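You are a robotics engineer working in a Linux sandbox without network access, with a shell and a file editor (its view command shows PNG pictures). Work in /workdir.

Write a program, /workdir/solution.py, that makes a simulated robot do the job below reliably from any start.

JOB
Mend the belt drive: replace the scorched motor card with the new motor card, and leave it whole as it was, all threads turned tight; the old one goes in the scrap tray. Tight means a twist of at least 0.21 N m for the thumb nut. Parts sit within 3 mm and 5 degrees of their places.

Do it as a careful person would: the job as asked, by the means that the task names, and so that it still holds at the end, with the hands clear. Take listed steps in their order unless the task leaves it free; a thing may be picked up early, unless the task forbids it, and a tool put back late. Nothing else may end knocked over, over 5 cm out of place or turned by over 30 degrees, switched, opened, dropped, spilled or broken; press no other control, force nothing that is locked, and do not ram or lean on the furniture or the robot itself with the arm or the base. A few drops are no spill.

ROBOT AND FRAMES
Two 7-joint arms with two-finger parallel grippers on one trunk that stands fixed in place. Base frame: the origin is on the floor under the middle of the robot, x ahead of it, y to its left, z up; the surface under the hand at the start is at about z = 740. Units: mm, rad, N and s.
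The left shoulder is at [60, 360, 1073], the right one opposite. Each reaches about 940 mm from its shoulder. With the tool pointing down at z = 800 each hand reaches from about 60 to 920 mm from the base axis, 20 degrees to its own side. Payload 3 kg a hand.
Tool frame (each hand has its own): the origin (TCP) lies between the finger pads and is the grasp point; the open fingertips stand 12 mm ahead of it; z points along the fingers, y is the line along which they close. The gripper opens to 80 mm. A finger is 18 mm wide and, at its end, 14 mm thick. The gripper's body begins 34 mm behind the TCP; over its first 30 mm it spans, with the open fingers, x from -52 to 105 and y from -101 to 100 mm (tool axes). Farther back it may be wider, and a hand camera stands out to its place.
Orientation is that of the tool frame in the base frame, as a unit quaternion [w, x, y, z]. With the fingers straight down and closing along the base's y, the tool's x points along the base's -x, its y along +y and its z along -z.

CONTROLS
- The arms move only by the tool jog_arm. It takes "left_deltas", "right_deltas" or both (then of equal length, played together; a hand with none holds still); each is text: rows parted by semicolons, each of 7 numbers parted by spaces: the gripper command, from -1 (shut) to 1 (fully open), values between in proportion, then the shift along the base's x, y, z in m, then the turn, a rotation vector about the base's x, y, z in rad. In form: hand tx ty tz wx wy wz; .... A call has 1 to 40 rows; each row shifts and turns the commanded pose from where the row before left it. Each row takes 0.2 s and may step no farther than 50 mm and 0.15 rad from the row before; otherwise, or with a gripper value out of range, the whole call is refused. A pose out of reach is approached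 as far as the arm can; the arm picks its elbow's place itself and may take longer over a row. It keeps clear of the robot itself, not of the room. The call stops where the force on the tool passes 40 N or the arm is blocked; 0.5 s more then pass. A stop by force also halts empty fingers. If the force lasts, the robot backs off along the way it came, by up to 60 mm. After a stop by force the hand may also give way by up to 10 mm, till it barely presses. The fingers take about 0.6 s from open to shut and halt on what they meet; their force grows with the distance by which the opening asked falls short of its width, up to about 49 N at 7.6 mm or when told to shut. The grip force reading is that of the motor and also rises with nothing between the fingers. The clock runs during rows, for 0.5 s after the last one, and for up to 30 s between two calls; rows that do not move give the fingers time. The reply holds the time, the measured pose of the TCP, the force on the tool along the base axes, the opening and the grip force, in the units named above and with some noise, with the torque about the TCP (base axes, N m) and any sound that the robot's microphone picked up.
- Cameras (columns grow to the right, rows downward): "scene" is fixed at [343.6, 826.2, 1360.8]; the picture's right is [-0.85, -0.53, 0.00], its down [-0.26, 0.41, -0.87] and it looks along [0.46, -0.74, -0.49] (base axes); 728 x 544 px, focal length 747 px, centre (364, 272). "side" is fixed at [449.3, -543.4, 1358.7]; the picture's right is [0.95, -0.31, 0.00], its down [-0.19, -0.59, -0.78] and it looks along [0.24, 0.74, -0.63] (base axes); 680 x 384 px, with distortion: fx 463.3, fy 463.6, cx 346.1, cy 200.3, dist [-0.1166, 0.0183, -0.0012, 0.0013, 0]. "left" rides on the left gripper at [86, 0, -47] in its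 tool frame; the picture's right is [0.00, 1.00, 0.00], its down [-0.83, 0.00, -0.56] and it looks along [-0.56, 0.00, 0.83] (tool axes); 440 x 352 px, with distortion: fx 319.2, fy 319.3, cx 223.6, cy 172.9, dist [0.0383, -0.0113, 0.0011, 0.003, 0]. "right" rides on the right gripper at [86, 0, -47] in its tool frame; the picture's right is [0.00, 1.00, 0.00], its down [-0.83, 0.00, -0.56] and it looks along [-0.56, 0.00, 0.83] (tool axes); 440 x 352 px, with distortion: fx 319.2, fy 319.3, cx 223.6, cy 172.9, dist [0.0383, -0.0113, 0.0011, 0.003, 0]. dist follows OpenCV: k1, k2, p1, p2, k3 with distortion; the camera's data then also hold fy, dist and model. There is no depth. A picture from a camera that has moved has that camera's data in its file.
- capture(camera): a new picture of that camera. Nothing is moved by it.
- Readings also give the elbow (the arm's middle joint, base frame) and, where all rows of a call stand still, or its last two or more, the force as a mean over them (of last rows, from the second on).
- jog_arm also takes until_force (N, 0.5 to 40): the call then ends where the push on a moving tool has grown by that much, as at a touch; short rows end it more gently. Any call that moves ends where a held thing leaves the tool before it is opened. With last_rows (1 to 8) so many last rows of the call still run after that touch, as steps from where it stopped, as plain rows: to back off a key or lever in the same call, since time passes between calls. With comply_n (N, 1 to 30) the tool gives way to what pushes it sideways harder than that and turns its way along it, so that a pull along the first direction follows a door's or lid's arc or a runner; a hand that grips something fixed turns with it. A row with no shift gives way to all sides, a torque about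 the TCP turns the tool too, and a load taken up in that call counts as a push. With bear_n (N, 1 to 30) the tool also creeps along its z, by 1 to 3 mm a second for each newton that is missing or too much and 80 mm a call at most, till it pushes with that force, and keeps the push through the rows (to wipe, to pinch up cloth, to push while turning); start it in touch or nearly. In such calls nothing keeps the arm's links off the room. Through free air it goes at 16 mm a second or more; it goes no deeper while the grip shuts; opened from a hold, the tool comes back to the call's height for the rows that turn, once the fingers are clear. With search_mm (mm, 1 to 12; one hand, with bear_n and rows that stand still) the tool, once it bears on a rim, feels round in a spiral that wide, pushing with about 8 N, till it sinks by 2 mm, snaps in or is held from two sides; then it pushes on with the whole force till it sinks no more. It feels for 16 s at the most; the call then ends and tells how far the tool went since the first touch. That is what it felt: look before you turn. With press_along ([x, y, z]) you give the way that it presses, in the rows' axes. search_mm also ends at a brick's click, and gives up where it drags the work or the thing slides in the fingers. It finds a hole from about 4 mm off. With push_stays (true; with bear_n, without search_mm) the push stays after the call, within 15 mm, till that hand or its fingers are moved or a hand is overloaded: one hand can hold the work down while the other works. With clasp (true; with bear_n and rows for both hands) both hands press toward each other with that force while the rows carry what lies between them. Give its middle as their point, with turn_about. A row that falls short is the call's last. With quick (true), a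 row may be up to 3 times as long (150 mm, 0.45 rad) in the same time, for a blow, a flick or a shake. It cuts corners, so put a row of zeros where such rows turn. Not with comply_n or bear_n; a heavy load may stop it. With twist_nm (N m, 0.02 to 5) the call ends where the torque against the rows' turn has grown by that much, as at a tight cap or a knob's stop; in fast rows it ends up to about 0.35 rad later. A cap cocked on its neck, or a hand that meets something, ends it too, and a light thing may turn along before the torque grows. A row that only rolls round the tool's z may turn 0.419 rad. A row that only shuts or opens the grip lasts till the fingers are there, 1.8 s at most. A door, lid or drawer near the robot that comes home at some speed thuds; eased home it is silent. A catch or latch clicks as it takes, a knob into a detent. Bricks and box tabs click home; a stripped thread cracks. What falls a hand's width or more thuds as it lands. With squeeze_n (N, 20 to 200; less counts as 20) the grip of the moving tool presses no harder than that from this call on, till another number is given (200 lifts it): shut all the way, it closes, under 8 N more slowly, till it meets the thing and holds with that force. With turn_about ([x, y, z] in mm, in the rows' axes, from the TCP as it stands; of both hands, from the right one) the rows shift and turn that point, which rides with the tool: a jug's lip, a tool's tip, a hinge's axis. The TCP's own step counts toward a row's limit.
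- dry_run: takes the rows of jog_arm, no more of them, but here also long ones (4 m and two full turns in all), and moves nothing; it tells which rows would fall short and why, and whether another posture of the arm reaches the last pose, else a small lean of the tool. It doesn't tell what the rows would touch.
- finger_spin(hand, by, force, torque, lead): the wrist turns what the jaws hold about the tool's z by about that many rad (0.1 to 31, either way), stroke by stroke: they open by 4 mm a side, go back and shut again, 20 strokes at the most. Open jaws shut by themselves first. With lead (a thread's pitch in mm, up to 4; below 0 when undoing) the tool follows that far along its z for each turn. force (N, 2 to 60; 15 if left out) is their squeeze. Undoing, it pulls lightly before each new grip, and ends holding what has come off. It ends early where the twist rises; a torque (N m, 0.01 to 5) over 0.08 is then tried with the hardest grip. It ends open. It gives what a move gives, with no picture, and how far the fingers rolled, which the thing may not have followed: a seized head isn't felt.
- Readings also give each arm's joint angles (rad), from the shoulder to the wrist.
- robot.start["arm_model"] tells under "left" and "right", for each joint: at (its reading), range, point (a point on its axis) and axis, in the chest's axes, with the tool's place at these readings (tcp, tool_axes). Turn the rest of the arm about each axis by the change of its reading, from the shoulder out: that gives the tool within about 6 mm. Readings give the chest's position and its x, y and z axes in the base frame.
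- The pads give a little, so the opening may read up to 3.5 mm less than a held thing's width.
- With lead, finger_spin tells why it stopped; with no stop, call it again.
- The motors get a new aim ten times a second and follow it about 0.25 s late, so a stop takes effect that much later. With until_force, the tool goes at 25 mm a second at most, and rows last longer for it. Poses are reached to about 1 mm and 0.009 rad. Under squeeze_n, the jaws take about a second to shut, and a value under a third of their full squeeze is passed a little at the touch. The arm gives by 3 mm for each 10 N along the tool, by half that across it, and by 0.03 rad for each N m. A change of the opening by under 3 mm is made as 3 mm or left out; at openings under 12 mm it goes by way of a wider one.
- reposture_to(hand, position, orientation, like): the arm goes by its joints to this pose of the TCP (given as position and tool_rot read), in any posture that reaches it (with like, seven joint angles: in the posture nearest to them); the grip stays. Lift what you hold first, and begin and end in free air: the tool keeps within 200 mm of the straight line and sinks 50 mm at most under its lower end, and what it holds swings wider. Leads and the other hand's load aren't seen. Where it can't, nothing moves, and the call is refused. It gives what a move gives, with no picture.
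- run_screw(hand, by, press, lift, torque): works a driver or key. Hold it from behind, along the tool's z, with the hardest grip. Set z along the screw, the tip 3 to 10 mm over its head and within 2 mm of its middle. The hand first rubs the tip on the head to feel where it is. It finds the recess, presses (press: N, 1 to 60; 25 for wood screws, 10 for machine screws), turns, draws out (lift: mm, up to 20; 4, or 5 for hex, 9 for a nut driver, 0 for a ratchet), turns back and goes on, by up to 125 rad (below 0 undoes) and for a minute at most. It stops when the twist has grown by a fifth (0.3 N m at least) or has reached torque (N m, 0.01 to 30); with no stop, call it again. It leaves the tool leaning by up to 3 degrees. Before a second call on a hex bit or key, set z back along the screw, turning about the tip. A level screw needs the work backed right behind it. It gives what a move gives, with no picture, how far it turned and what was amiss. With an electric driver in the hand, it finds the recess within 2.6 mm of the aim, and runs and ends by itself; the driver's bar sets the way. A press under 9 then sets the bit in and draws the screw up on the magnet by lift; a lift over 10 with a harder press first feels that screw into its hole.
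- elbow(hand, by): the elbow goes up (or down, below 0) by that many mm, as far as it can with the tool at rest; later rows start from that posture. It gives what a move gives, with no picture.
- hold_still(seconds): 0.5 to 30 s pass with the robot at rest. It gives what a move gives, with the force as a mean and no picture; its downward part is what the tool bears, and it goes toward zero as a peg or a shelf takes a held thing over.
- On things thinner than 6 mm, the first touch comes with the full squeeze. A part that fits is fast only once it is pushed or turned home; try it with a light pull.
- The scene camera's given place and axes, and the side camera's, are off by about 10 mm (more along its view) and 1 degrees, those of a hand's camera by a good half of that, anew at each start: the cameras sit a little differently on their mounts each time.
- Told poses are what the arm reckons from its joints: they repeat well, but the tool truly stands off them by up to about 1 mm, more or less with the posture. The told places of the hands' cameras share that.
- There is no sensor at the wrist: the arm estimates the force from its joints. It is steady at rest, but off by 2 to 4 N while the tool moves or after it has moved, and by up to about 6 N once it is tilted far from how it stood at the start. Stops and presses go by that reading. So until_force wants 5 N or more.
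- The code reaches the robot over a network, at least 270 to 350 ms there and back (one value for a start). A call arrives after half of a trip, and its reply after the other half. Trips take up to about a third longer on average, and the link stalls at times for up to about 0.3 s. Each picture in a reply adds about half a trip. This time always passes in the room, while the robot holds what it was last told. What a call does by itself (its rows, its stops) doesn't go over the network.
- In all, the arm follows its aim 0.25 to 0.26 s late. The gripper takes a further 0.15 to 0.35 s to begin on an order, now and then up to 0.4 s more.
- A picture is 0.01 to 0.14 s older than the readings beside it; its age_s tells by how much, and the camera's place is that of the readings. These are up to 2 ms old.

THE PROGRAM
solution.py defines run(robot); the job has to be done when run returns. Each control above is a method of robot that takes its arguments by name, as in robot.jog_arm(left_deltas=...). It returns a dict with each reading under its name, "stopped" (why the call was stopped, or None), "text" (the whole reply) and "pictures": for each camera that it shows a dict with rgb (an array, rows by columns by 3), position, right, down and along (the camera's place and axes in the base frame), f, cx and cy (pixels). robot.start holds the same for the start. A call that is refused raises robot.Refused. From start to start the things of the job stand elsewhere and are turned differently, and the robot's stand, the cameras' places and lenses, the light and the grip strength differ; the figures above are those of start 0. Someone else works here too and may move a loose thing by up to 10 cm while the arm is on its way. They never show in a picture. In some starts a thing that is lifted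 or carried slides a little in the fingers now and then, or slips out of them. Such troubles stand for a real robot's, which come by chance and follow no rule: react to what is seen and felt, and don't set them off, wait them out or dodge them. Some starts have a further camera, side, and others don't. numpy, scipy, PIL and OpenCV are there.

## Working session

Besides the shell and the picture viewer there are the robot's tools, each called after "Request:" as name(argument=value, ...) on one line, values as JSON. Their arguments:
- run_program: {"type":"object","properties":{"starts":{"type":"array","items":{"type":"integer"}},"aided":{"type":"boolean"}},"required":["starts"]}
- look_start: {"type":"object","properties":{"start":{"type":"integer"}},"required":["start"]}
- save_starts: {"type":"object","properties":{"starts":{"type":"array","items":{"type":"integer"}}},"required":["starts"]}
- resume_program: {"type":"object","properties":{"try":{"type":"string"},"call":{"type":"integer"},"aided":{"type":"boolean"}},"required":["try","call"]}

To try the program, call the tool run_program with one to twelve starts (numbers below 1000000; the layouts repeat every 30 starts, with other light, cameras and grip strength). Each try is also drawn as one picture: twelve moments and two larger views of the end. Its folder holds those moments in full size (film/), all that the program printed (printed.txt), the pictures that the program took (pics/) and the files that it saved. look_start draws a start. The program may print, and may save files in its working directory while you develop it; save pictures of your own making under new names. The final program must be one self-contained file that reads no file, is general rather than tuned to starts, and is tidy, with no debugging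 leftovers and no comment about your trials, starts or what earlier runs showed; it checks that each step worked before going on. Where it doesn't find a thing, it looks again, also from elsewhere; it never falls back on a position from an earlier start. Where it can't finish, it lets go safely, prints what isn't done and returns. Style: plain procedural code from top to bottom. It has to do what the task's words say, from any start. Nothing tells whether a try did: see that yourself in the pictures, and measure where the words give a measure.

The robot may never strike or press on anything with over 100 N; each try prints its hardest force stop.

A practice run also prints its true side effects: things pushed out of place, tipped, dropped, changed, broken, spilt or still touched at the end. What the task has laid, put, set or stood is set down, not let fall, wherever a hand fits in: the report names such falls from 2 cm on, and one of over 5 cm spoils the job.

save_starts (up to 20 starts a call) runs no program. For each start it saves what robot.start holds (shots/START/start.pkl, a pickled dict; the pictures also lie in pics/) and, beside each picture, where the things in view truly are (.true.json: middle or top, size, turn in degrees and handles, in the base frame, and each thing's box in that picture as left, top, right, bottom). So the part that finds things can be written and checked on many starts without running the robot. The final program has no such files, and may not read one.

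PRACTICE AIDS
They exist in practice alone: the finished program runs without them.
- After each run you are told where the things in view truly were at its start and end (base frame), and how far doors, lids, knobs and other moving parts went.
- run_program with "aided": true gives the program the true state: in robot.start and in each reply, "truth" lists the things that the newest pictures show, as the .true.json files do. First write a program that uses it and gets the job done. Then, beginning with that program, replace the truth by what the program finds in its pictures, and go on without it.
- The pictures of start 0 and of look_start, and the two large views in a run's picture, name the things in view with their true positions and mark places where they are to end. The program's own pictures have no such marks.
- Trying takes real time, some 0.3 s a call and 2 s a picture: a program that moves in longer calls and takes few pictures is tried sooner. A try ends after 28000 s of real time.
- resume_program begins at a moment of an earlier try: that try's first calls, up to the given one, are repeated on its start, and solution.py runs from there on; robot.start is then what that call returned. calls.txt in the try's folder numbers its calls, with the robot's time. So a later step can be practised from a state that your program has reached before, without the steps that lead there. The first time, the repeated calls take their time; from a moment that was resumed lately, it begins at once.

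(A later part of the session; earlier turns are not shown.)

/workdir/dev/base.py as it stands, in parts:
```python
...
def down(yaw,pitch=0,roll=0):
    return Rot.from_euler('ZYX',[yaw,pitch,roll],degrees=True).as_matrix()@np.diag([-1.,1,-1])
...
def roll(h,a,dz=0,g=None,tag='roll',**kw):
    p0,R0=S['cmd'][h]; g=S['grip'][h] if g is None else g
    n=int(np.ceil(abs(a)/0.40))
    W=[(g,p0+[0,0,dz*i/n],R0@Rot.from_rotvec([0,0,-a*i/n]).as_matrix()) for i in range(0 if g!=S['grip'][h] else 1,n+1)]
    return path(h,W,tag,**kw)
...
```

View /workdir/v/a.png

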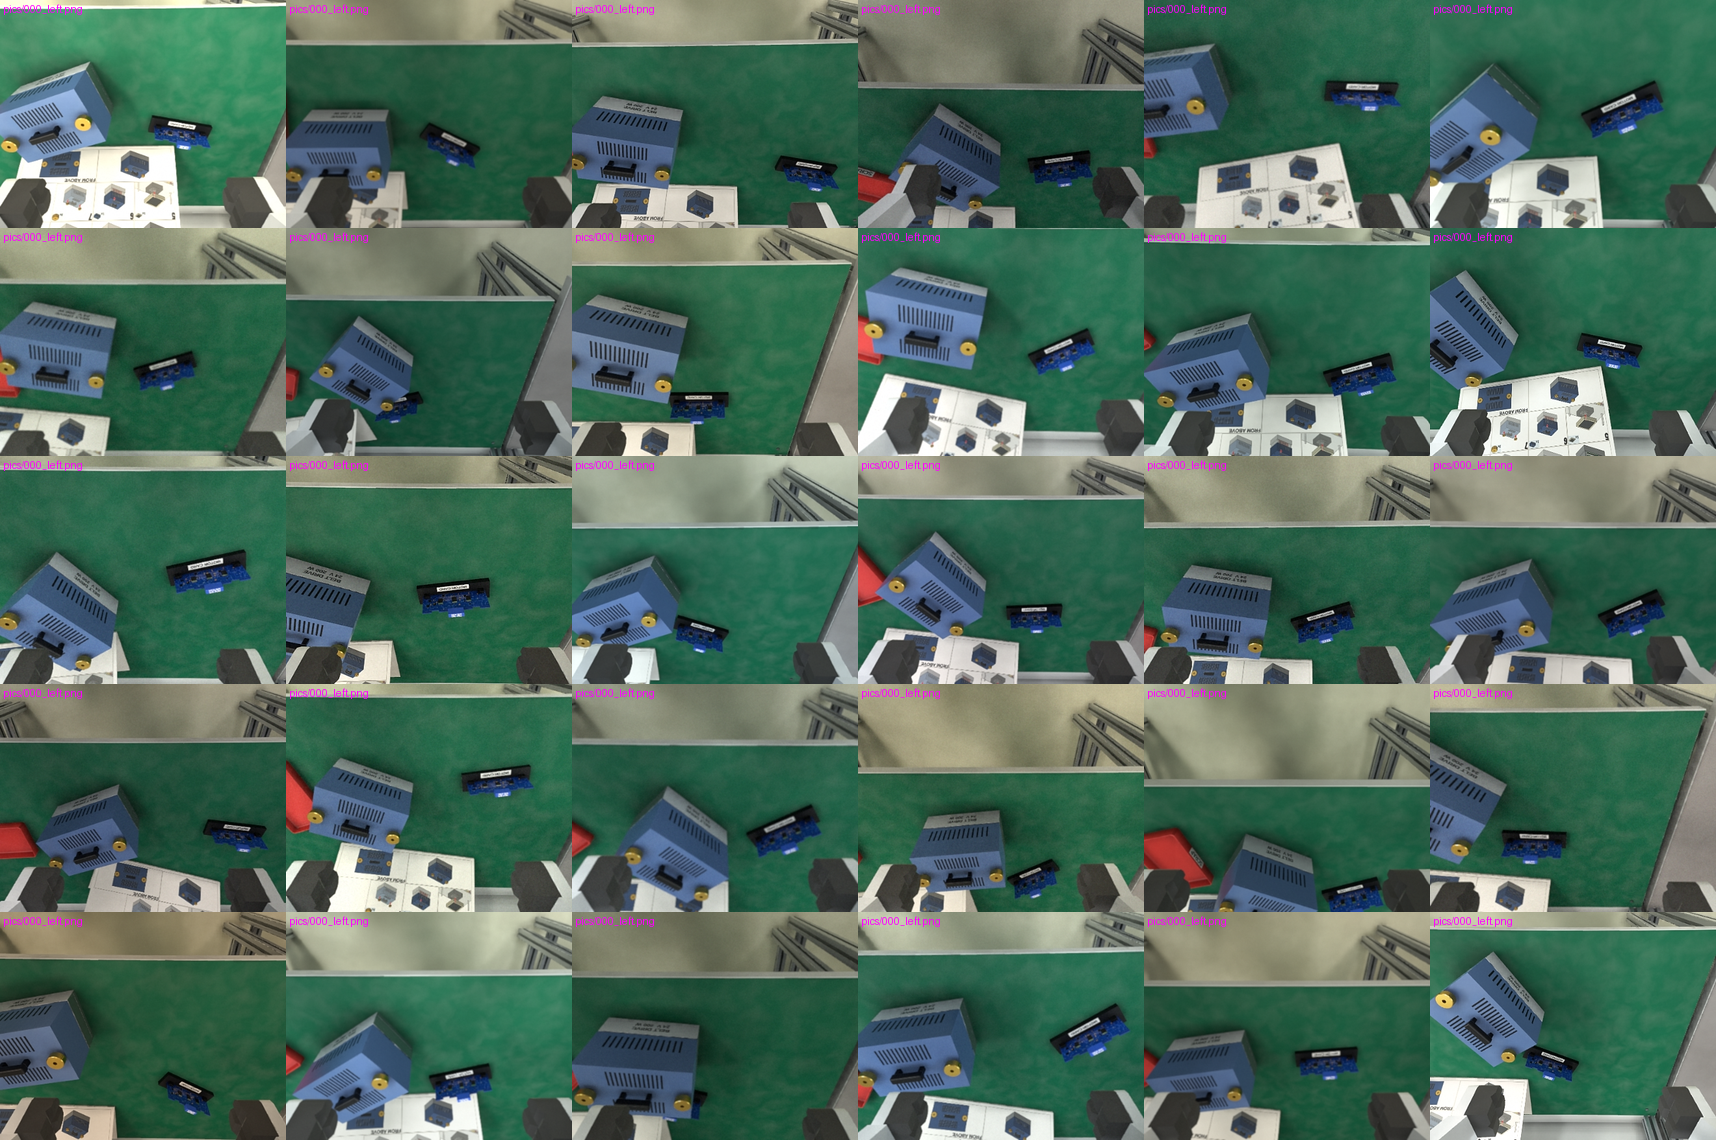

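```bash
mkdir -p /workdir/src; cd /workdir/src; cat > a_geom.py <<'E'
import cv2
import numpy as np
from scipy.spatial.transform import Rotation

# ---------------------------------------------------------------- frames (4 x 4, mm, degrees)


def frame(x=0.0, y=0.0, z=0.0, yaw=0.0, pitch=0.0, roll=0.0):
    T = np.eye(4)
    T[:3, :3] = Rotation.from_euler('ZYX', [yaw, pitch, roll], degrees=True).as_matrix()
    T[:3, 3] = x, y, z
    return T


def nudge(v):
    """The frame of a shift v[:3] and a rotation vector v[3:] in degrees."""
    T = np.eye(4)
    T[:3, :3] = cv2.Rodrigues(np.radians(np.asarray(v[3:6], float)))[0]
    T[:3, 3] = v[:3]
    return T


def inv(T):
    out = np.eye(4)
    out[:3, :3] = T[:3, :3].T
    out[:3, 3] = -T[:3, :3].T @ T[:3, 3]
    return out


def apply(T, points):
    return np.asarray(points, float) @ T[:3, :3].T + T[:3, 3]


def moved(T, x=0.0, y=0.0, z=0.0):
    return frame(x, y, z) @ T


def yaw_of(T):
    return np.degrees(np.arctan2(T[1, 0], T[0, 0]))


def wrap(angle, period=360.0):
    return (angle + period / 2) % period - period / 2


def turn_between(A, B):
    return np.degrees(Rotation.from_matrix(B[:3, :3] @ A[:3, :3].T).as_rotvec())


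def gap(A, B):
    """How far two frames lie apart, in mm and in degrees."""
    return np.linalg.norm(A[:3, 3] - B[:3, 3]), np.linalg.norm(turn_between(A, B))


def fingers_down(x=0.0, y=0.0, z=0.0, yaw=0.0, pitch=0.0):
    """A tool frame that points down. A positive pitch lifts the hand's camera."""
    return frame(x, y, z, yaw, pitch) @ np.diag([-1.0, 1.0, -1.0, 1.0])


# ---------------------------------------------------------------- solid models

OTHER, GREEN, STEEL, BLUE, YELLOW, DARK, LIGHT, RED = range(8)


def prism(outline, low, high, colour, edges=True):
    outline = np.asarray(outline, float)
    n = len(outline)
    side = np.roll(outline, -1, 0) - outline
    normals = np.c_[side[:, 1], -side[:, 0], np.zeros(n)] / np.linalg.norm(side, axis=1)[:, None]
    normals = np.r_[normals, [[0, 0, -1], [0, 0, 1]]]
    corners = np.r_[np.c_[outline, np.full(n, low)], np.c_[outline, np.full(n, high)]]
    offsets = (normals @ corners.T).max(1)
    return dict(corners=corners, normals=normals, offsets=offsets, colour=colour, edges=edges,
                flat=high - low < 0.1)


def box(x, y, length, width, low, high, colour, edges=True):
    signs = np.array([[-1, -1], [1, -1], [1, 1], [-1, 1]])
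    return prism([x, y] + signs * [length / 2, width / 2], low, high, colour, edges)


def cylinder(x, y, diameter, low, high, colour, edges=True):
    a = np.arange(20) * np.pi / 10
    return prism([x, y] + np.c_[np.cos(a), np.sin(a)] * diameter * 0.503, low, high, colour, edges)


def shifted(solids, x=0.0, y=0.0, z=0.0):
    return [dict(s, corners=s['corners'] + [x, y, z], offsets=s['offsets'] + s['normals'] @ [x, y, z])
            for s in solids]


def model(solids, spacing=3.0):
    """Solids with points sampled along their edges; seams within one colour are left out."""
    rows = []
    for s in solids:
        n = len(s['corners']) // 2
        for i in range(n if s['edges'] else 0):
            j = (i + 1) % n
            lines = [(n + i, n + j, i, n + 1)]
            if not s['flat']:
                lines += [(i, j, i, n), (j, n + j, i, j)]
            for a, b, face_a, face_b in lines:
                start, run = s['corners'][a], s['corners'][b] - s['corners'][a]
                length = np.linalg.norm(run)
                count = max(1, int(length / spacing))
                normal_a, normal_b = s['normals'][face_a], s['normals'][face_b]
                points = start + np.outer((np.arange(count) + 0.5) / count, run)
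                seam = np.zeros(count, bool)
                for other in solids:
                    if other is not s and other['colour'] == s['colour'] and not s['flat']:
                        for step in (normal_a - normal_b, normal_b - normal_a):
                            depth = (points + 0.1 * step) @ other['normals'].T - other['offsets']
                            seam |= (depth < 0).all(1)
                if s['flat']:
                    normal_a = normal_b
                sharp = s['flat'] or normal_a @ normal_b < 0.7
                rows += [np.r_[p, run / length, normal_a, normal_b, sharp] for p in points[~seam]]
    rows = np.array(rows)
    return dict(solids=solids, points=rows[:, :3], tangents=rows[:, 3:6], normal_a=rows[:, 6:9],
                normal_b=rows[:, 9:12], sharp=rows[:, 12] > 0,
                corners=np.concatenate([s['corners'] for s in solids]))


def hidden(points, eye, solids):
    """Which of the points the solids hide from the eye."""
    result = np.zeros(len(points), bool)
    for s in solids:
        if s['flat']:
            continue
        room = s['offsets'] - 0.15 - s['normals'] @ eye
        rate = (points - eye) @ s['normals'].T
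        rate = np.where(np.abs(rate) < 1e-9, 1e-9, rate)
        t = room / rate
        enter = np.where(rate < 0, t, 0).max(1)
        leave = np.where(rate > 0, t, 1).min(1)
        result |= np.maximum(enter, 0) < np.minimum(leave, 1)
    return result


E
cat > c_vision.py <<'E'
# ---------------------------------------------------------------- pictures

MOUNT = np.array([[0, -0.8262, -0.5633, 86.0], [1, 0, 0, 0], [0, -0.5633, 0.8262, -47.0], [0, 0, 0, 1]])
mount_error = {'left': np.eye(4), 'right': np.eye(4)}
calibrated = {'left': False, 'right': False}


def make_view(hand, picture, opening):
    told = np.eye(4)
    told[:3] = np.c_[picture['right'], picture['down'], picture['along'], picture['position']]
    told[:3, :3] = Rotation.from_matrix(told[:3, :3]).as_matrix()
    rgb = cv2.GaussianBlur(picture['rgb'].astype(np.float32), (0, 0), 0.7)
    return dict(hand=hand, told=told, tool=told @ inv(MOUNT), opening=opening, rgb=rgb,
                colours=classify(rgb), focal=np.array([picture['f'], picture.get('fy', picture['f'])]),
                centre=np.array([picture['cx'], picture['cy']]), dist=picture.get('dist', np.zeros(5)))


def classify(rgb):
    r, g, b = np.moveaxis(cv2.GaussianBlur(rgb, (0, 0), 0.7) + 4, 2, 0)
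    brightest = np.maximum(np.maximum(r, g), b)
    colours = np.where(brightest < 105, DARK, LIGHT).astype(np.uint8)
    colours[(g > 1.5 * r) & (g > 1.1 * b) & (g > 24)] = GREEN
    colours[(b > 1.3 * r) & (b > 1.05 * g) & (b > 45)] = STEEL
    colours[(b > 2.0 * r) & (b > 1.55 * g) & (b > 45)] = BLUE
    colours[(r > 1.5 * b) & (g > 1.3 * b) & (r > 0.85 * g) & (r > 50)] = YELLOW
    colours[(r > 1.6 * g) & (r > 1.6 * b) & (r > 50)] = RED
    return colours


def camera(view):
    return view['told'] @ mount_error[view['hand']]


def pixels(view, points):
    """Where points, given in the camera's frame, show in the picture."""
    xy = np.clip(points[..., :2] / np.maximum(points[..., 2:], 1.0), -1.6, 1.6)
    x, y = xy[..., 0], xy[..., 1]
    k1, k2, p1, p2, k3 = view['dist']
    r = x * x + y * y
    scale = 1 + r * (k1 + r * (k2 + r * k3))
    bent = np.stack([x * scale + 2 * p1 * x * y + p2 * (r + 2 * x * x),
                     y * scale + 2 * p2 * x * y + p1 * (r + 2 * y * y)], -1)
    return bent * view['focal'] + view['centre']


def on_plane(view, uv, z):
    """The points at height z that these pixels show."""
    flat = (np.asarray(uv, float).reshape(-1, 1, 2) - view['centre']) / view['focal']
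    xy = cv2.undistortPoints(flat, np.eye(3), np.asarray(view['dist'], float)).reshape(-1, 2)
    C = camera(view)
    rays = np.c_[xy, np.ones(len(xy))] @ C[:3, :3].T
    return C[:3, 3] + rays * ((z - C[2, 3]) / np.minimum(rays[:, 2], -1e-3))[:, None]


def in_picture(view, uv, margin=0.0):
    height, width = view['colours'].shape
    return ((uv >= margin) & (uv <= [width - 1 - margin, height - 1 - margin])).all(-1)


def finger_mask(view):
    """The pixels that the hand's own fingers may cover."""
    key = 'fingers', mount_error[view['hand']].tobytes()
    if key not in view:
        spare = 1.5 if calibrated[view['hand']] else 11.0
        mask = np.zeros(view['colours'].shape, np.uint8)
        to_camera = inv(MOUNT @ mount_error[view['hand']])
        for side in (-1, 1):
            for thick, wide, back, tip in ((15, 19, -14, 12), (26, 22, -36, -12)):
                corners = box(0, side * (view['opening'] + thick) / 2, wide + 2 * spare, thick + 2 * spare,
                              back, tip + spare, DARK)['corners']
                uv = pixels(view, apply(to_camera, corners))
                cv2.fillConvexPoly(mask, cv2.convexHull(np.round(uv).astype(np.int32)), 1)
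        view[key] = mask > 0
    return view[key]


def open_to_view(view, uv, margin=0.0):
    ok = in_picture(view, uv, margin)
    at = np.round(uv[ok]).astype(int)
    ok[ok] = ~finger_mask(view)[at[:, 1], at[:, 0]]
    return ok


# ---------------------------------------------------------------- fitting a model to a picture's edges


def match_edges(view, shape, to_camera, reach):
    """For each edge point of the model in sight, the picture's edge across it within reach pixels."""
    eye = inv(to_camera)[:3, 3]
    points = shape['points']
    front_a = ((eye - points) * shape['normal_a']).sum(1) > 0
    front_b = ((eye - points) * shape['normal_b']).sum(1) > 0
    index = np.flatnonzero((front_a != front_b) | (front_a & shape['sharp']))
    seen = apply(to_camera, points[index])
    index = index[open_to_view(view, pixels(view, seen), 3) & (seen[:, 2] > 15)]
    index = index[~hidden(points[index], eye, shape['solids'])]
    points = points[index]
    uv = pixels(view, apply(to_camera, points))
    along = pixels(view, apply(to_camera, points + 0.5 * shape['tangents'][index])) - uv
    along /= np.linalg.norm(along, axis=1)[:, None] + 1e-9
    across = along[:, ::-1] * [1, -1]
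    if len(points) == 0:
        return dict(points=points, across=across, target=uv, weight=np.zeros(0), count=0)
    steps = np.arange(-reach - 1.5, reach + 1.6, 0.5)
    profile = 0
    for slide in (-1.2, 0, 1.2):
        at = (uv + slide * along)[:, None] + steps[:, None] * across[:, None]
        profile = profile + cv2.remap(view['rgb'], at.astype(np.float32), None, cv2.INTER_LINEAR,
                                      borderMode=cv2.BORDER_REPLICATE) / 3
    slope = np.linalg.norm(profile[:, 4:] - profile[:, :-4], axis=2)
    steps = steps[2:-2]
    inner = slope[:, 1:-1]
    peaks = (inner >= slope[:, :-2]) & (inner > slope[:, 2:]) & (inner > 9)
    merit = peaks * np.sqrt(inner) * np.exp(-(steps[1:-1] / reach) ** 2)
    best = merit.argmax(1) + 1
    row = np.arange(len(best))
    before, peak, after = slope[row, best - 1], slope[row, best], slope[row, best + 1]
    offset = steps[best] + 0.25 * (before - after) / np.minimum(before - 2 * peak + after, -1e-3)
    found = peaks.any(1)
    return dict(points=points[found], across=across[found], target=(uv + offset[:, None] * across)[found],
                weight=np.minimum(peak[found] / 40, 1), count=len(points))


def misses(view, match, to_camera):
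    return ((pixels(view, apply(to_camera, match['points'])) - match['target']) * match['across']).sum(1)


def solve(views, matches, place, x, sigma, tolerance, rounds=3):
    """Robust least squares for x, with a prior of 0 +- sigma; place(view, x) is model to camera."""
    def residuals(x):
        return np.concatenate([misses(v, m, place(v, x)) for v, m in zip(views, matches)])

    weight = np.concatenate([m['weight'] for m in matches])
    for _ in range(rounds):
        r = residuals(x)
        J = np.stack([(residuals(x + 0.01 * e) - r) / 0.01 for e in np.eye(len(x))], 1)
        w = 0.5 * weight / (1 + (r / tolerance) ** 2) ** 2
        x = x - np.linalg.solve((J.T * w) @ J + np.diag(sigma ** -2.0), (J.T * w) @ r + x / sigma ** 2)
    return x


def fit(views, shape, place, sigma, reaches=(8, 6, 4, 3, 2), x=None):
    """Returns the fitted x and the share of the model's edges that the pictures then bear out."""
    sigma = np.asarray(sigma, float)
    x = np.zeros(len(sigma)) if x is None else x
    for reach in reaches:
        matches = [match_edges(v, shape, place(v, x), reach) for v in views]
        x = solve(views, matches, place, x, sigma, reach * 0.6)
    close = sum((np.abs(misses(v, m, place(v, x))) < 1.0).sum() for v, m in zip(views, matches))
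    return x, close / max(sum(m['count'] for m in matches), 20)


def fit_resting(views, shape, T, reaches=(8, 6, 4, 3, 2)):
    """Refines place and heading of a thing that rests on something level."""
    def pose(x):
        return frame(T[0, 3] + x[0], T[1, 3] + x[1], T[2, 3], x[2]) @ frame(*-T[:3, 3]) @ T

    x, quality = fit(views, shape, lambda v, x: inv(camera(v)) @ pose(x), [15, 15, 10], reaches)
    return pose(x), quality


def fit_free(views, shape, T, sigma=(10, 10, 10, 5, 5, 5), reaches=(8, 6, 4, 3, 2)):
    x, quality = fit(views, shape, lambda v, x: inv(camera(v)) @ T @ nudge(x), sigma, reaches)
    return T @ nudge(x), quality


def calibrate(views, shape, poses):
    """Finds the camera's true seat on the hand from views of one thing, fitted in each view alone."""
    hand = views[0]['hand']
    matches = [match_edges(v, shape, inv(camera(v)) @ T, 2) for v, T in zip(views, poses)]
    middle = np.mean([T[:3, 3] for T in poses], 0)
    start = frame(middle[0], middle[1], TABLE, yaw_of(poses[0]))

    def pose(x):
        return start @ frame(x[6], x[7], x[8], x[9])

    def place(view, x):
        return inv(view['told'] @ nudge(x[:6])) @ pose(x)

    sigma = np.array([8, 8, 8, 1, 1, 1, 30, 30, HEIGHT_DOUBT, 5.0])
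    x = solve(views, matches, place, np.zeros(10), sigma, 100, 5)
    x = solve(views, matches, place, x, sigma, 2, 5)
    x, quality = fit(views, shape, place, sigma, (3, 2), x)
    mount_error[hand] = nudge(x[:6])
    return pose(x), quality


E
cat > b_parts.py <<'E'
# ---------------------------------------------------------------- the parts, each with z = 0 at its foot

TABLE = 740.0
HEIGHT_DOUBT = 0.3
STUD_X, STUD_TOP = 77.0, 141.0
COVER_Z, NUT_Z, PLATE_Z, FILTER_Z, COMB_Z, CARD_Z = 48.0, 130.0, 92.0, 109.0, 64.0, 15.0
COMB_X = 42.0

NUT = [cylinder(0, 0, 28, 4, 16.5, YELLOW), cylinder(0, 0, 6, 17, 17, DARK)]
COVER = [box(0, 0, 180, 122, 0, 82, STEEL), box(0, 0, 50, 14, 96, 108, DARK, False),
         box(0, 0, 46, 8, 82, 96, DARK, False)]
COVER += [box(7 * i, y, 3, 32, 82.05, 82.05, DARK) for i in range(-6, 7) for y in (-33.5, 33.5)]
BASE = [box(0, 0, 180, 122, 0, 48, LIGHT)]
CLOSED = BASE + shifted(COVER, z=COVER_Z) + shifted(NUT, -STUD_X, 0, NUT_Z) + shifted(NUT, STUD_X, 0, NUT_Z)
E
cd /workdir; cat > dev/vis.py <<'E'
import pickle,glob,sys,time,json
for f in sorted(glob.glob('/workdir/src/[a-d]_*.py')): exec(compile(open(f).read(),f,'exec'))
np.set_printoptions(precision=2,suppress=True,linewidth=200)
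def load(run,n,hand='left'):
    p=pickle.load(open(f'/workdir/runs/{run}/s_{n}.pkl','rb')); v=make_view(hand,p,p['last'][hand+'_width']); v['p']=p; return v
def show(T): 
    e=Rotation.from_matrix(T[:3,:3]).as_euler('ZYX',degrees=True); return '%s %s'%(np.round(T[:3,3],2),np.round(e,2))
def overlay(v,items,sc=3,crop=None,fingers=True):
    im=cv2.resize(v['p']['rgb'] if 'p' in v else v['rgb'].clip(0,255).astype('u1'),None,fx=sc,fy=sc,interpolation=cv2.INTER_CUBIC)
    for shape,T in items:
        tc=inv(camera(v))@T; eye=inv(tc)[:3,3]; P=shape['points']
        fa=((eye-P)*shape['normal_a']).sum(1)>0; fb=((eye-P)*shape['normal_b']).sum(1)>0
        k=((fa!=fb)|(fa&shape['sharp']))&~hidden(P,eye,shape['solids'])
        for u in pixels(v,apply(tc,P[k])):
            cv2.circle(im,tuple(np.round(((u+.5)*sc-.5)*16).astype(int)),14,(255,0,255),-1,cv2.LINE_AA,4)
    if fingers:
        m=cv2.resize(finger_mask(v).astype('u1'),None,fx=sc,fy=sc,interpolation=cv2.INTER_NEAREST)
        cv2.drawContours(im,cv2.findContours(m,cv2.RETR_LIST,cv2.CHAIN_APPROX_SIMPLE)[0],-1,(0,255,255),1)
    if crop: im=im[crop[1]*sc:crop[3]*sc,crop[0]*sc:crop[2]*sc]
    return im
def save(ims,cols=2,name='a'):
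    h=max(i.shape[0] for i in ims); w=max(i.shape[1] for i in ims)
    M=np.zeros((h*((len(ims)+cols-1)//cols),w*cols,3),'u1')
    for k,i in enumerate(ims): M[k//cols*h:k//cols*h+i.shape[0],k%cols*w:k%cols*w+i.shape[1]]=i
    cv2.imwrite(f'/workdir/v/{name}.png',M[:,:,::-1])
E
cd dev; cat > t1.py <<'E'
exec(open('vis.py').read())
M=model(CLOSED); M0=model(BASE+shifted(COVER[:3],z=48))
T=frame(739,178,740,-71)
vs=[load('003_start0','top'),load('003_start0','top2'),load('004_start0','nut0'),load('004_start0','nut1'),load('004_start0','nutup0'),load('004_start0','nutup1'),load('005_start0','handle')]
ps=[]
for v in vs:
    t0=time.time()
    P,q=fit_resting([v],M,T,(4,3,3,2)); P,q=fit_free([v],M,P,reaches=(3,3,2,2)); print(show(P),q,time.time()-t0); ps.append(P)
for idx in ([0,1,4,5],[0,1,2,3,4,5,6],[0,1],[1,4,5]):
  for HEIGHT_DOUBT in (0.01,5):
    mount_error['left']=np.eye(4)
    P,q=calibrate([vs[i] for i in idx],M,[ps[i] for i in idx]); print(idx,show(P),q,show(mount_error['left']))
HEIGHT_DOUBT=.3; mount_error['left']=np.eye(4)
P,q=calibrate(vs,M,ps); pickle.dump(mount_error['left'],open('cal0.pkl','wb'))
calibrated['left']=True
save([overlay(vs[i],[(M,P)],2) for i in (0,1,2,6)])
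E
python3 t1.py
```

```text
[736.92 176.05 741.9 ] [-70.41  -0.03   0.33] 0.5011764705882353 0.09900212287902832
[738.53 172.14 739.56] [-70.98  -1.8    0.46] 0.5958646616541353 0.113250732421875
[738.03 178.5  740.67] [-70.44   0.21   0.49] 0.3282442748091603 0.05295276641845703
[739.79 177.07 739.46] [-70.74  -0.32   0.14] 0.27309236947791166 0.05131268501281738
[738.93 176.84 739.44] [-71.39  -0.6    0.43] 0.23267326732673269 0.06221270561218262
[738.62 179.6  738.5 ] [-70.67  -0.38   0.65] 0.1651376146788991 0.06101036071777344
[733.04 181.95 740.22] [-73.67   1.94  -0.79] 0.3081081081081081 0.04955744743347168
[0, 1, 4, 5] [736.81 180.16 740.  ] [-71.17   0.     0.  ] 0.40260680666183923 [-1.41  3.99  0.59] [1.02 1.24 0.49]
[0, 1, 4, 5] [736.83 180.06 739.99] [-71.04   0.     0.  ] 0.4116582186821144 [-1.78  3.97  0.57] [0.9  1.31 0.49]
[0, 1, 2, 3, 4, 5, 6] [738.05 177.36 740.  ] [-69.81   0.     0.  ] 0.3786295005807201 [-1.46 -2.03 -1.02] [-0.52  0.62 -0.7 ]
[0, 1, 2, 3, 4, 5, 6] [738.3  177.49 743.34] [-70.24   0.     0.  ] 0.3796915915042188 [-1.08 -0.27 -3.84] [-0.14  0.55 -0.76]
[0, 1] [736.74 187.24 740.  ] [-71.7   0.    0. ] 0.548353371667538 [6.66 5.75 1.8 ] [1.5  0.92 0.46]
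[0, 1] [739.36 181.06 741.88] [-72.22   0.     0.  ] 0.5488761108207004 [1.04 7.12 0.45] [1.96 0.66 0.44]
[1, 4, 5] [736.27 179.3  740.  ] [-70.36   0.     0.  ] 0.3606471816283925 [-4.03  3.26 -0.27] [0.46 1.77 0.44]
[1, 4, 5] [736.26 179.32 739.56] [-70.36   0.     0.  ] 0.3616910229645094 [-4.03  3.01  0.12] [0.46 1.77 0.44]
```

View /workdir/v/a.png

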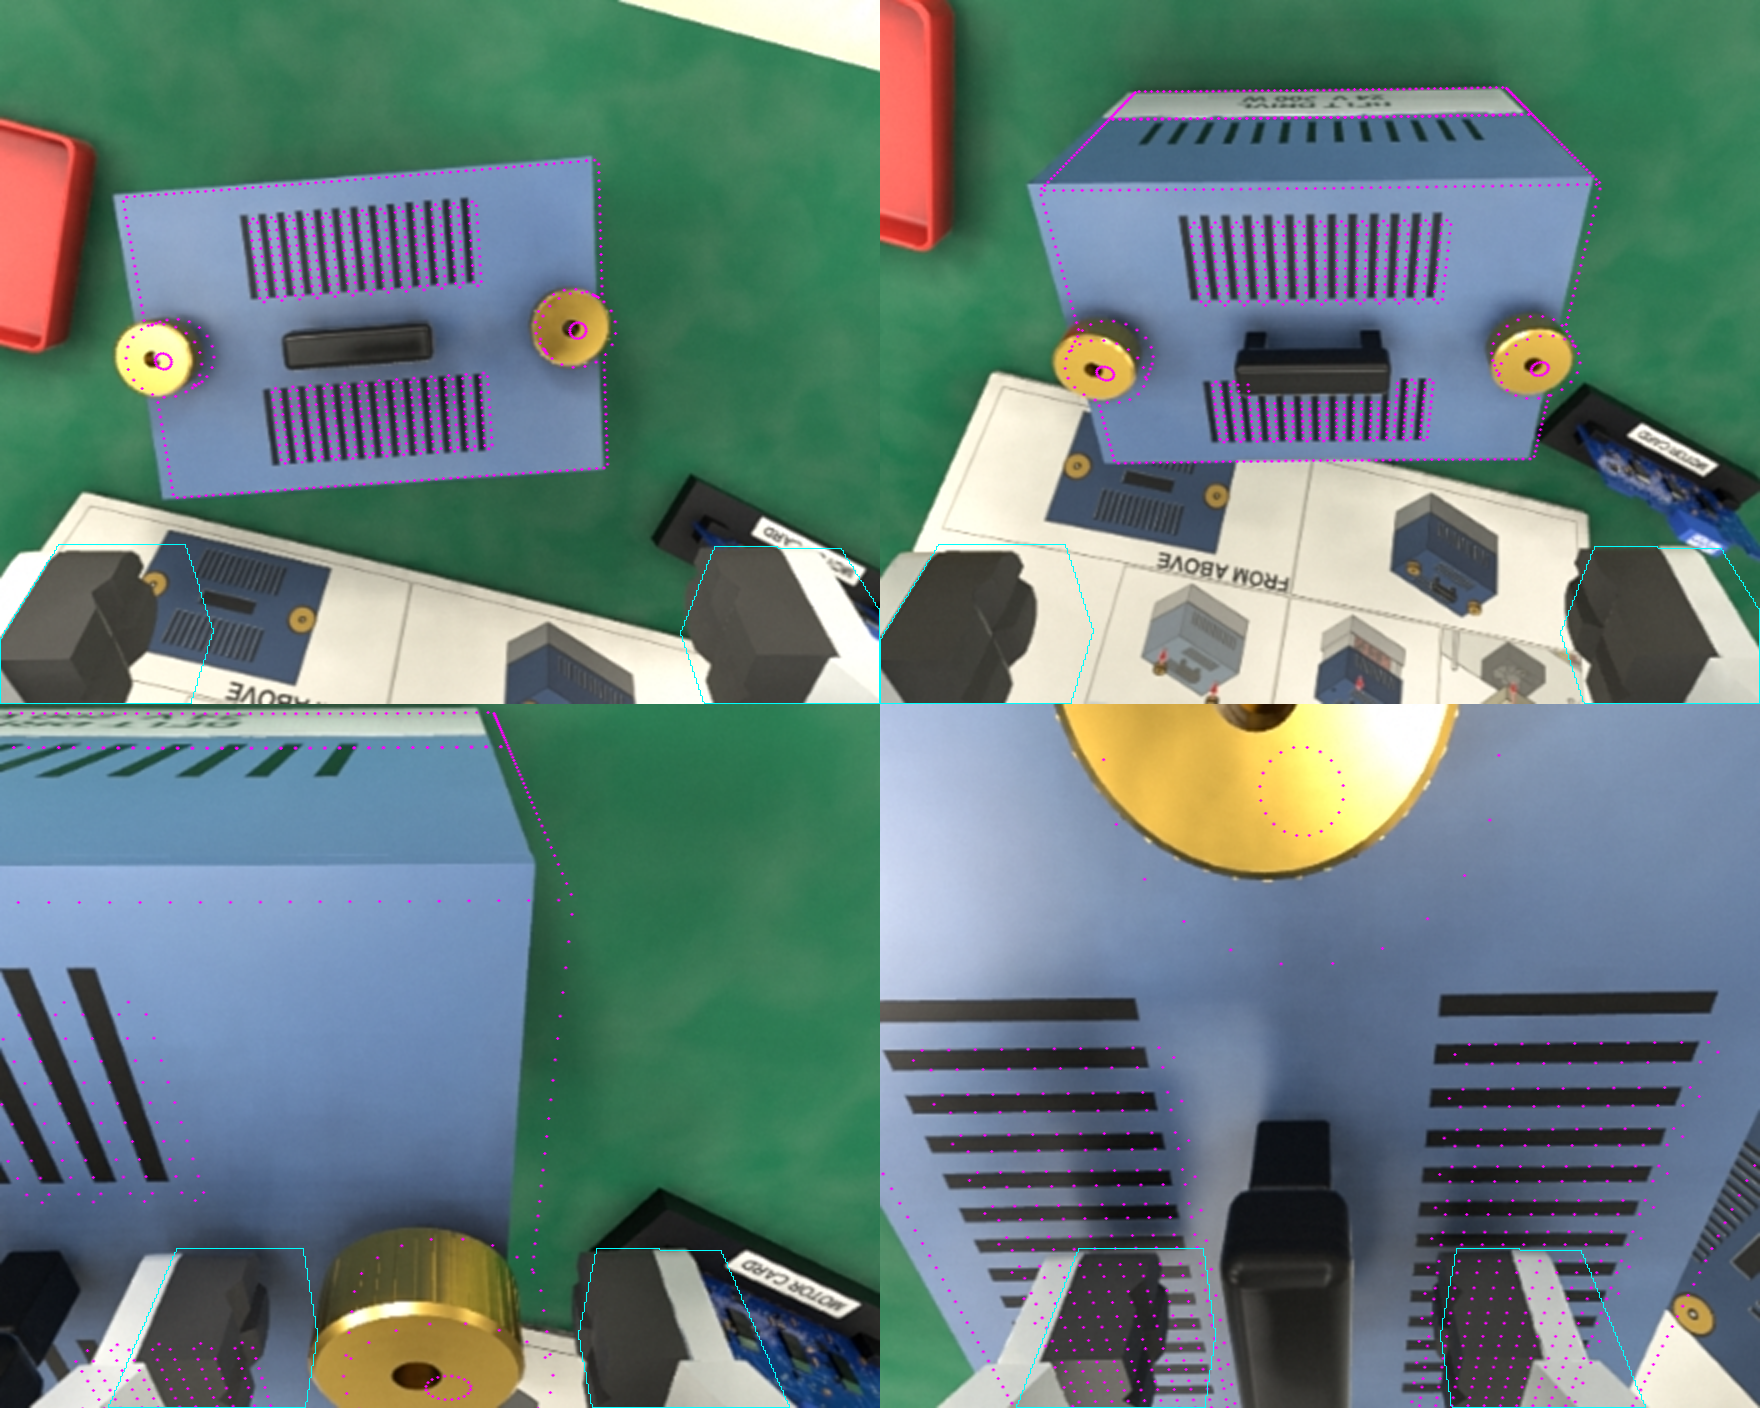

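```bash
cd /workdir/src; python3 - <<'E'
s=open('a_geom.py').read()
s=s.replace("""                if s['flat']:
                    normal_a = normal_b
                sharp = s['flat'] or normal_a @ normal_b < 0.7
                rows += [np.r_[p, run / length, normal_a, normal_b, sharp] for p in points[~seam]]""",
"""                outward = normal_a if s['flat'] else normal_a + normal_b
                if s['flat']:
                    normal_a = normal_b
                kind = s['flat'] or normal_a @ normal_b < 0.7, s['flat'], s['colour']
                rows += [np.r_[p, run / length, normal_a, normal_b, outward, kind] for p in points[~seam]]""")
s=s.replace("""normal_b=rows[:, 9:12], sharp=rows[:, 12] > 0,
                corners""","""normal_b=rows[:, 9:12], outward=rows[:, 12:15], sharp=rows[:, 15] > 0, mark=rows[:, 16] > 0,
                colour=rows[:, 17], corners""")
open('a_geom.py','w').write(s)
s=open('c_vision.py').read()
a=s.index('def match_edges'); b=s.index('def misses')
s=s[:a]+'''def match_edges(view, shape, to_camera, reach):
    """For each edge point of the model in sight, the picture's edge across it within reach (mm)."""
    eye = inv(to_camera)[:3, 3]
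    points = shape['points']
    front_a = ((eye - points) * shape['normal_a']).sum(1) > 0
    front_b = ((eye - points) * shape['normal_b']).sum(1) > 0
    rim = front_a != front_b
    index = np.flatnonzero((rim | (front_a & shape['sharp'])) & ~(shape['mark'] & (reach > 3.5)))
    seen = apply(to_camera, points[index])
    index = index[open_to_view(view, pixels(view, seen), 3) & (seen[:, 2] > 15)]
    index = index[~hidden(points[index], eye, shape['solids'])]
    points = points[index]
    seen = apply(to_camera, points)
    uv = pixels(view, seen)
    if len(points) == 0:
        return dict(points=points, across=uv, target=uv, weight=np.zeros(0), span=np.zeros(0), count=0)
    along = pixels(view, apply(to_camera, points + 0.5 * shape['tangents'][index])) - uv
    along /= np.linalg.norm(along, axis=1)[:, None] + 1e-9
    across = along[:, ::-1] * [1, -1]
    outward = pixels(view, apply(to_camera, points + 0.5 * shape['outward'][index])) - uv
    across *= np.where((across * outward).sum(1) < 0, -1, 1)[:, None]
    span = np.clip(reach * view['focal'][0] / seen[:, 2], 1.5, 30)
    limit = np.ceil(span.max()) + 2.5
    steps = np.arange(-limit, limit + 0.1, 0.5)
    at = (uv[:, None] + steps[:, None] * across[:, None]).astype(np.float32)
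    profile = sum(cv2.remap(view['rgb'], at + (slide * along[:, None]).astype(np.float32), None, cv2.INTER_LINEAR,
                            borderMode=cv2.BORDER_REPLICATE) for slide in (-1.2, 0, 1.2)) / 3
    own = cv2.remap(view['colours'], at, None, cv2.INTER_NEAREST) == shape['colour'][index, None]
    change = profile[:, 4:] - profile[:, :-4]
    slope = np.linalg.norm(change, axis=2)
    before, peak, after, steps = slope[:, 2:-4], slope[:, 3:-3], slope[:, 4:-2], steps[5:-5]
    peaks = (peak >= before) & (peak > after) & (peak > 9) & (np.abs(steps) <= span[:, None])
    brighter_outside = change[:, 3:-3].sum(2) > 0
    peaks &= ~shape['mark'][index, None] | (brighter_outside == (shape['colour'][index, None] == DARK))
    merit = peaks * np.sqrt(peak) * np.exp(-(steps / span[:, None]) ** 2)
    merit *= 1 + rim[index, None] * (own[:, :-10] & ~own[:, 10:])
    best = merit.argmax(1)
    before, peak, after = (a[np.arange(len(best)), best] for a in (before, peak, after))
    offset = steps[best] + 0.25 * (before - after) / np.minimum(before - 2 * peak + after, -1e-3)
    found = peaks.any(1)
    return dict(points=points[found], across=across[found], target=(uv + offset[:, None] * across)[found],
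                weight=np.minimum(peak[found] / 40, 1), span=span[found], count=len(points))


'''+s[b:]
s=s.replace("def solve(views, matches, place, x, sigma, tolerance, rounds=3):","def solve(views, matches, place, x, sigma, slack=0.6, rounds=3):")
s=s.replace("    weight = np.concatenate([m['weight'] for m in matches])\n","    weight = np.concatenate([m['weight'] for m in matches])\n    tolerance = slack * np.concatenate([m['span'] for m in matches])\n")
s=s.replace("sigma, reach * 0.6)","sigma)").replace("reaches=(8, 6, 4, 3, 2)","reaches=(6, 4, 3, 2, 1)")
s=s.replace("@ T, 2) for v","@ T, 1) for v").replace("sigma, 100, 5)","sigma, 100, 4)").replace("sigma, 2, 5)","sigma, 2, 4)").replace("(3, 2), x)","(1.5, 1), x)")
s+='''# ---------------------------------------------------------------- searching a picture for a model


def render(view, shape, to_camera, scale=1.0):
    """The colours that the model would show, 255 where it is not."""
    height, width = view['colours'].shape
    canvas = np.full((int(height * scale), int(width * scale)), 255, np.uint8)
    eye = inv(to_camera)[:3, 3]
    for s in sorted(shape['solids'], key=lambda s: s['corners'][:, 2].mean() * np.sign(eye[2])):
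        seen = apply(to_camera, s['corners'])
        if seen[:, 2].min() > 5 and not (s['flat'] and eye[2] < s['corners'][0, 2]):
            hull = cv2.convexHull(np.round(pixels(view, seen) * scale * 8).astype(np.int32))
            cv2.fillConvexPoly(canvas, hull, int(s['colour']), shift=3)
    return canvas


LIKENESS = np.array([  # rows: the colour expected; columns: the colour seen
    [0, 0, 0, 0, 0, 0, 0, 0],
    [0, 1, 0, 0, 0, .3, 0, 0],
    [0, -1, 1, .4, -1, .1, -.5, -1],
    [0, -1, .5, 1, -.5, .2, -.3, -1],
    [0, -.4, -1, -1, 1, 0, 0, 0],
    [0, -.6, -.3, -.3, -1, 1, 0, -1],
    [0, -.6, -.6, -1, -.3, .2, 1, -1],
    [0, -1, -1, -1, -.5, -.3, -.5, 1]], np.float32)


def likeness(view, shape, T):
    """How well the picture's colours bear out the model there (1 at best), and how much of it is in sight."""
    canvas = render(view, shape, inv(camera(view)) @ T)
    inside = (canvas < 255) & ~finger_mask(view)
    if inside.sum() < 30:
        return -1.0, 0.0
    outline = cv2.convexHull(pixels(view, apply(inv(camera(view)) @ T, shape['corners'])).astype(np.float32))
    seen = np.zeros(canvas.shape, np.uint8)
    cv2.fillConvexPoly(seen, outline.astype(np.int32), 1)
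    share = (seen & ~finger_mask(view)).sum() / max(cv2.contourArea(outline), 1)
    return LIKENESS[canvas[inside], view['colours'][inside]].mean(), min(share, 1.0)


def slide_model(view, shape, T, radius, scale):
    """Slides the model's picture by up to radius (mm); returns the best score and the pose that goes with it."""
    to_camera = inv(camera(view)) @ T
    canvas = render(view, shape, to_camera, scale)
    if (canvas < 255).sum() < 12:
        return -1.0, T
    middle = shape['corners'].mean(0)
    seen = apply(to_camera, middle)
    pad = int(min(radius * view['focal'][0] * scale / seen[2], 60)) + 1
    rim = (cv2.dilate((canvas < 255).astype(np.uint8), np.ones((7, 7), np.uint8)) > 0) & (canvas == 255)
    left, top, width, height = cv2.boundingRect((rim | (canvas < 255)).astype(np.uint8))
    colours = np.where(finger_mask(view), OTHER, view['colours']).astype(np.uint8)
    colours = cv2.resize(colours, canvas.shape[::-1], interpolation=cv2.INTER_NEAREST)
    colours = np.pad(colours, pad)[top:top + height + 2 * pad, left:left + width + 2 * pad]
    canvas, rim = (a[top:top + height, left:left + width] for a in (canvas, rim))
    shown = [c for c in np.unique(canvas) if c < 255]
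    areas = np.array([(canvas == c).sum() for c in shown])
    score = 0.4 * cv2.matchTemplate(LIKENESS[GREEN][colours], (rim / max(rim.sum(), 1)).astype(np.float32),
                                    cv2.TM_CCORR)
    for c, area, part in zip(shown, areas, np.sqrt(areas) / np.sqrt(areas).sum()):
        score += cv2.matchTemplate(LIKENESS[c][colours], (canvas == c).astype(np.float32), cv2.TM_CCORR) * part / area
    row, column = np.unravel_index(score.argmax(), score.shape)
    middle = apply(T, middle)
    there = on_plane(view, pixels(view, seen) + (np.array([column, row]) - pad) / scale, middle[2])[0]
    return score.max(), moved(T, *(there - middle))


def search(view, shape, guesses, radius, keep=3):
    """The best of the guessed poses of a resting thing, slid into place and fitted: (pose, quality)."""
    size = np.ptp(shape['corners'], axis=0).max()
    tried = []
    for T in guesses:
        distance = np.linalg.norm(T[:3, 3] - camera(view)[:3, 3])
        scale = min(1.0, 90 * distance / (size * view['focal'][0]))
        tried.append((*slide_model(view, shape, T, radius, scale), scale))
    best = None, -1.0
    for _, T, scale in sorted(tried, key=lambda t: -t[0])[:keep]:
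        T = slide_model(view, shape, T, radius / 2, scale)[1]
        T, quality = fit_resting([view], shape, T)
        alike, share = likeness(view, shape, T)
        quality = min(quality, alike) * min(1.0, share / 0.6)
        if quality > best[1]:
            best = T, quality
    return best


def blobs(view, wanted, z, least_area):
    """Middles (at height z) of the patches of the wanted colours that cover least_area (mm2) or more."""
    mask = (np.isin(view['colours'], wanted) & ~finger_mask(view)).astype(np.uint8)
    mask = cv2.morphologyEx(mask, cv2.MORPH_CLOSE, np.ones((5, 5), np.uint8))
    mask = cv2.morphologyEx(mask, cv2.MORPH_OPEN, np.ones((3, 3), np.uint8))
    _, _, stats, centres = cv2.connectedComponentsWithStats(mask)
    found = []
    for area, centre in sorted(zip(stats[1:, 4], centres[1:]), key=lambda b: -b[0]):
        point = on_plane(view, centre, z)[0]
        if area * (np.linalg.norm(point - camera(view)[:3, 3]) / view['focal'][0]) ** 2 >= least_area:
            found.append(point)
    return found


'''
open('c_vision.py','w').write(s)
E
cd ../dev; sed -i 's/P,q=fit_resting(\[v\],M,T,(4,3,3,2)); P,q=fit_free(\[v\],M,P,reaches=(3,3,2,2))/P,q=search(v,M,[T],15); P,q=fit_free([v],M,P,reaches=(3,2,1,1))/' t1.py; python3 t1.py
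```

```text
[738.17 173.09 741.94] [-70.4   -0.02   0.44] 0.9788235294117648 0.16167020797729492
[738.34 172.23 740.03] [-70.51  -0.24   0.48] 0.9878048780487805 0.15372085571289062
[737.79 172.05 740.33] [-70.63  -0.42   0.36] 0.954954954954955 0.10948634147644043
[736.83 172.35 739.45] [-70.48  -0.21   0.35] 0.9439655172413793 0.09576582908630371
[746.48 177.61 739.47] [-70.56   0.2    0.41] 0.8059299191374663 0.08798646926879883
[742.68 171.8  739.42] [-70.29  -0.51  -0.48] 0.5968109339407744 0.10188531875610352
[732.99 181.35 739.49] [-70.59   0.03  -0.31] 0.8613861386138614 0.08223176002502441
[0, 1, 4, 5] [738.92 178.12 740.  ] [-70.96   0.     0.  ] 0.9170642201834862 [5.04 5.03 2.23] [ 0.51 -0.07  0.49]
[0, 1, 4, 5] [738.96 178.08 740.35] [-70.98   0.     0.  ] 0.9177981651376147 [5.05 5.15 1.93] [ 0.53 -0.08  0.48]
[0, 1, 2, 3, 4, 5, 6] [739.42 178.4  740.  ] [-70.82   0.     0.  ] 0.9053973902728352 [4.55 4.7  2.26] [0.39 0.06 0.33]
[0, 1, 2, 3, 4, 5, 6] [739.43 178.39 740.56] [-70.82   0.     0.  ] 0.9060183812629706 [4.55 5.05 1.81] [0.4  0.06 0.35]
[0, 1] [739.07 180.44 740.  ] [-70.89   0.     0.  ] 0.9832985386221295 [7.1  5.71 2.51] [ 0.46 -0.04  0.47]
[0, 1] [741.31 174.41 741.32] [-71.06   0.     0.  ] 0.9838204592901879 [0.99 6.58 1.49] [ 0.61 -0.12  0.47]
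[1, 4, 5] [738.94 178.04 740.  ] [-70.99   0.     0.  ] 0.8901333333333333 [5.09 4.94 2.2 ] [ 0.52 -0.09  0.48]
[1, 4, 5] [738.94 178.04 739.91] [-70.99   0.     0.  ] 0.8901333333333333 [5.09 4.89 2.27] [ 0.52 -0.09  0.48]
```

```bash
cd /workdir/dev; cat >> vis.py <<'E'
def cal0():
    mount_error['left']=frame(5.05,5.05,2.1,0.52,-0.08,0.48); calibrated['left']=True
def rect(v,T,ext,sc,grid=10):
    "plane z=0 of T; ext=(x0,x1,y0,y1)"
    X,Y=np.meshgrid(np.arange(ext[0],ext[1],1/sc),np.arange(ext[3],ext[2],-1/sc))
    uv=pixels(v,apply(inv(camera(v))@T,np.stack([X,Y,0*X],-1))).astype('f4')
    im=cv2.remap(v['p']['rgb'],uv,None,cv2.INTER_CUBIC)
    im=(255*(im/255.)**0.7).astype('u1')
    for x in range(int(np.ceil(ext[0]/grid))*grid,int(ext[1]),grid):
        cv2.putText(im,str(x),(int((x-ext[0])*sc)+2,10),0,0.35,(255,0,255),1)
        for y in range(int(np.ceil(ext[2]/grid))*grid,int(ext[3]),grid):
            cv2.drawMarker(im,(int(round((x-ext[0])*sc)),int(round((ext[3]-y)*sc))),(255,0,255),0,5)
    for y in range(int(np.ceil(ext[2]/grid))*grid,int(ext[3]),grid): cv2.putText(im,str(y),(0,int((ext[3]-y)*sc)),0,0.35,(255,0,255),1)
    return im
E
cat > t2.py <<'E'
exec(open('vis.py').read()); cal0()
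D=frame(739,178,740,-71)
a,b,c,d=[load('006_start0','in%d'%i) for i in range(4)]
H=frame(836,451,740,-102); e=load('003_start0','card0'); f=load('003_start0','card1')
save([rect(a,D@frame(0,0,92),(0,100,-65,20),8),rect(d,D@frame(0,0,73),(0,100,-45,40),8),
      rect(e,H@frame(0,-1,0,0,0,90),(-10,90,-5,80),8),rect(f,H@frame(0,0,10),(-10,90,-45,40),8)])
E
python3 t2.py
```

```text
(no output)
```

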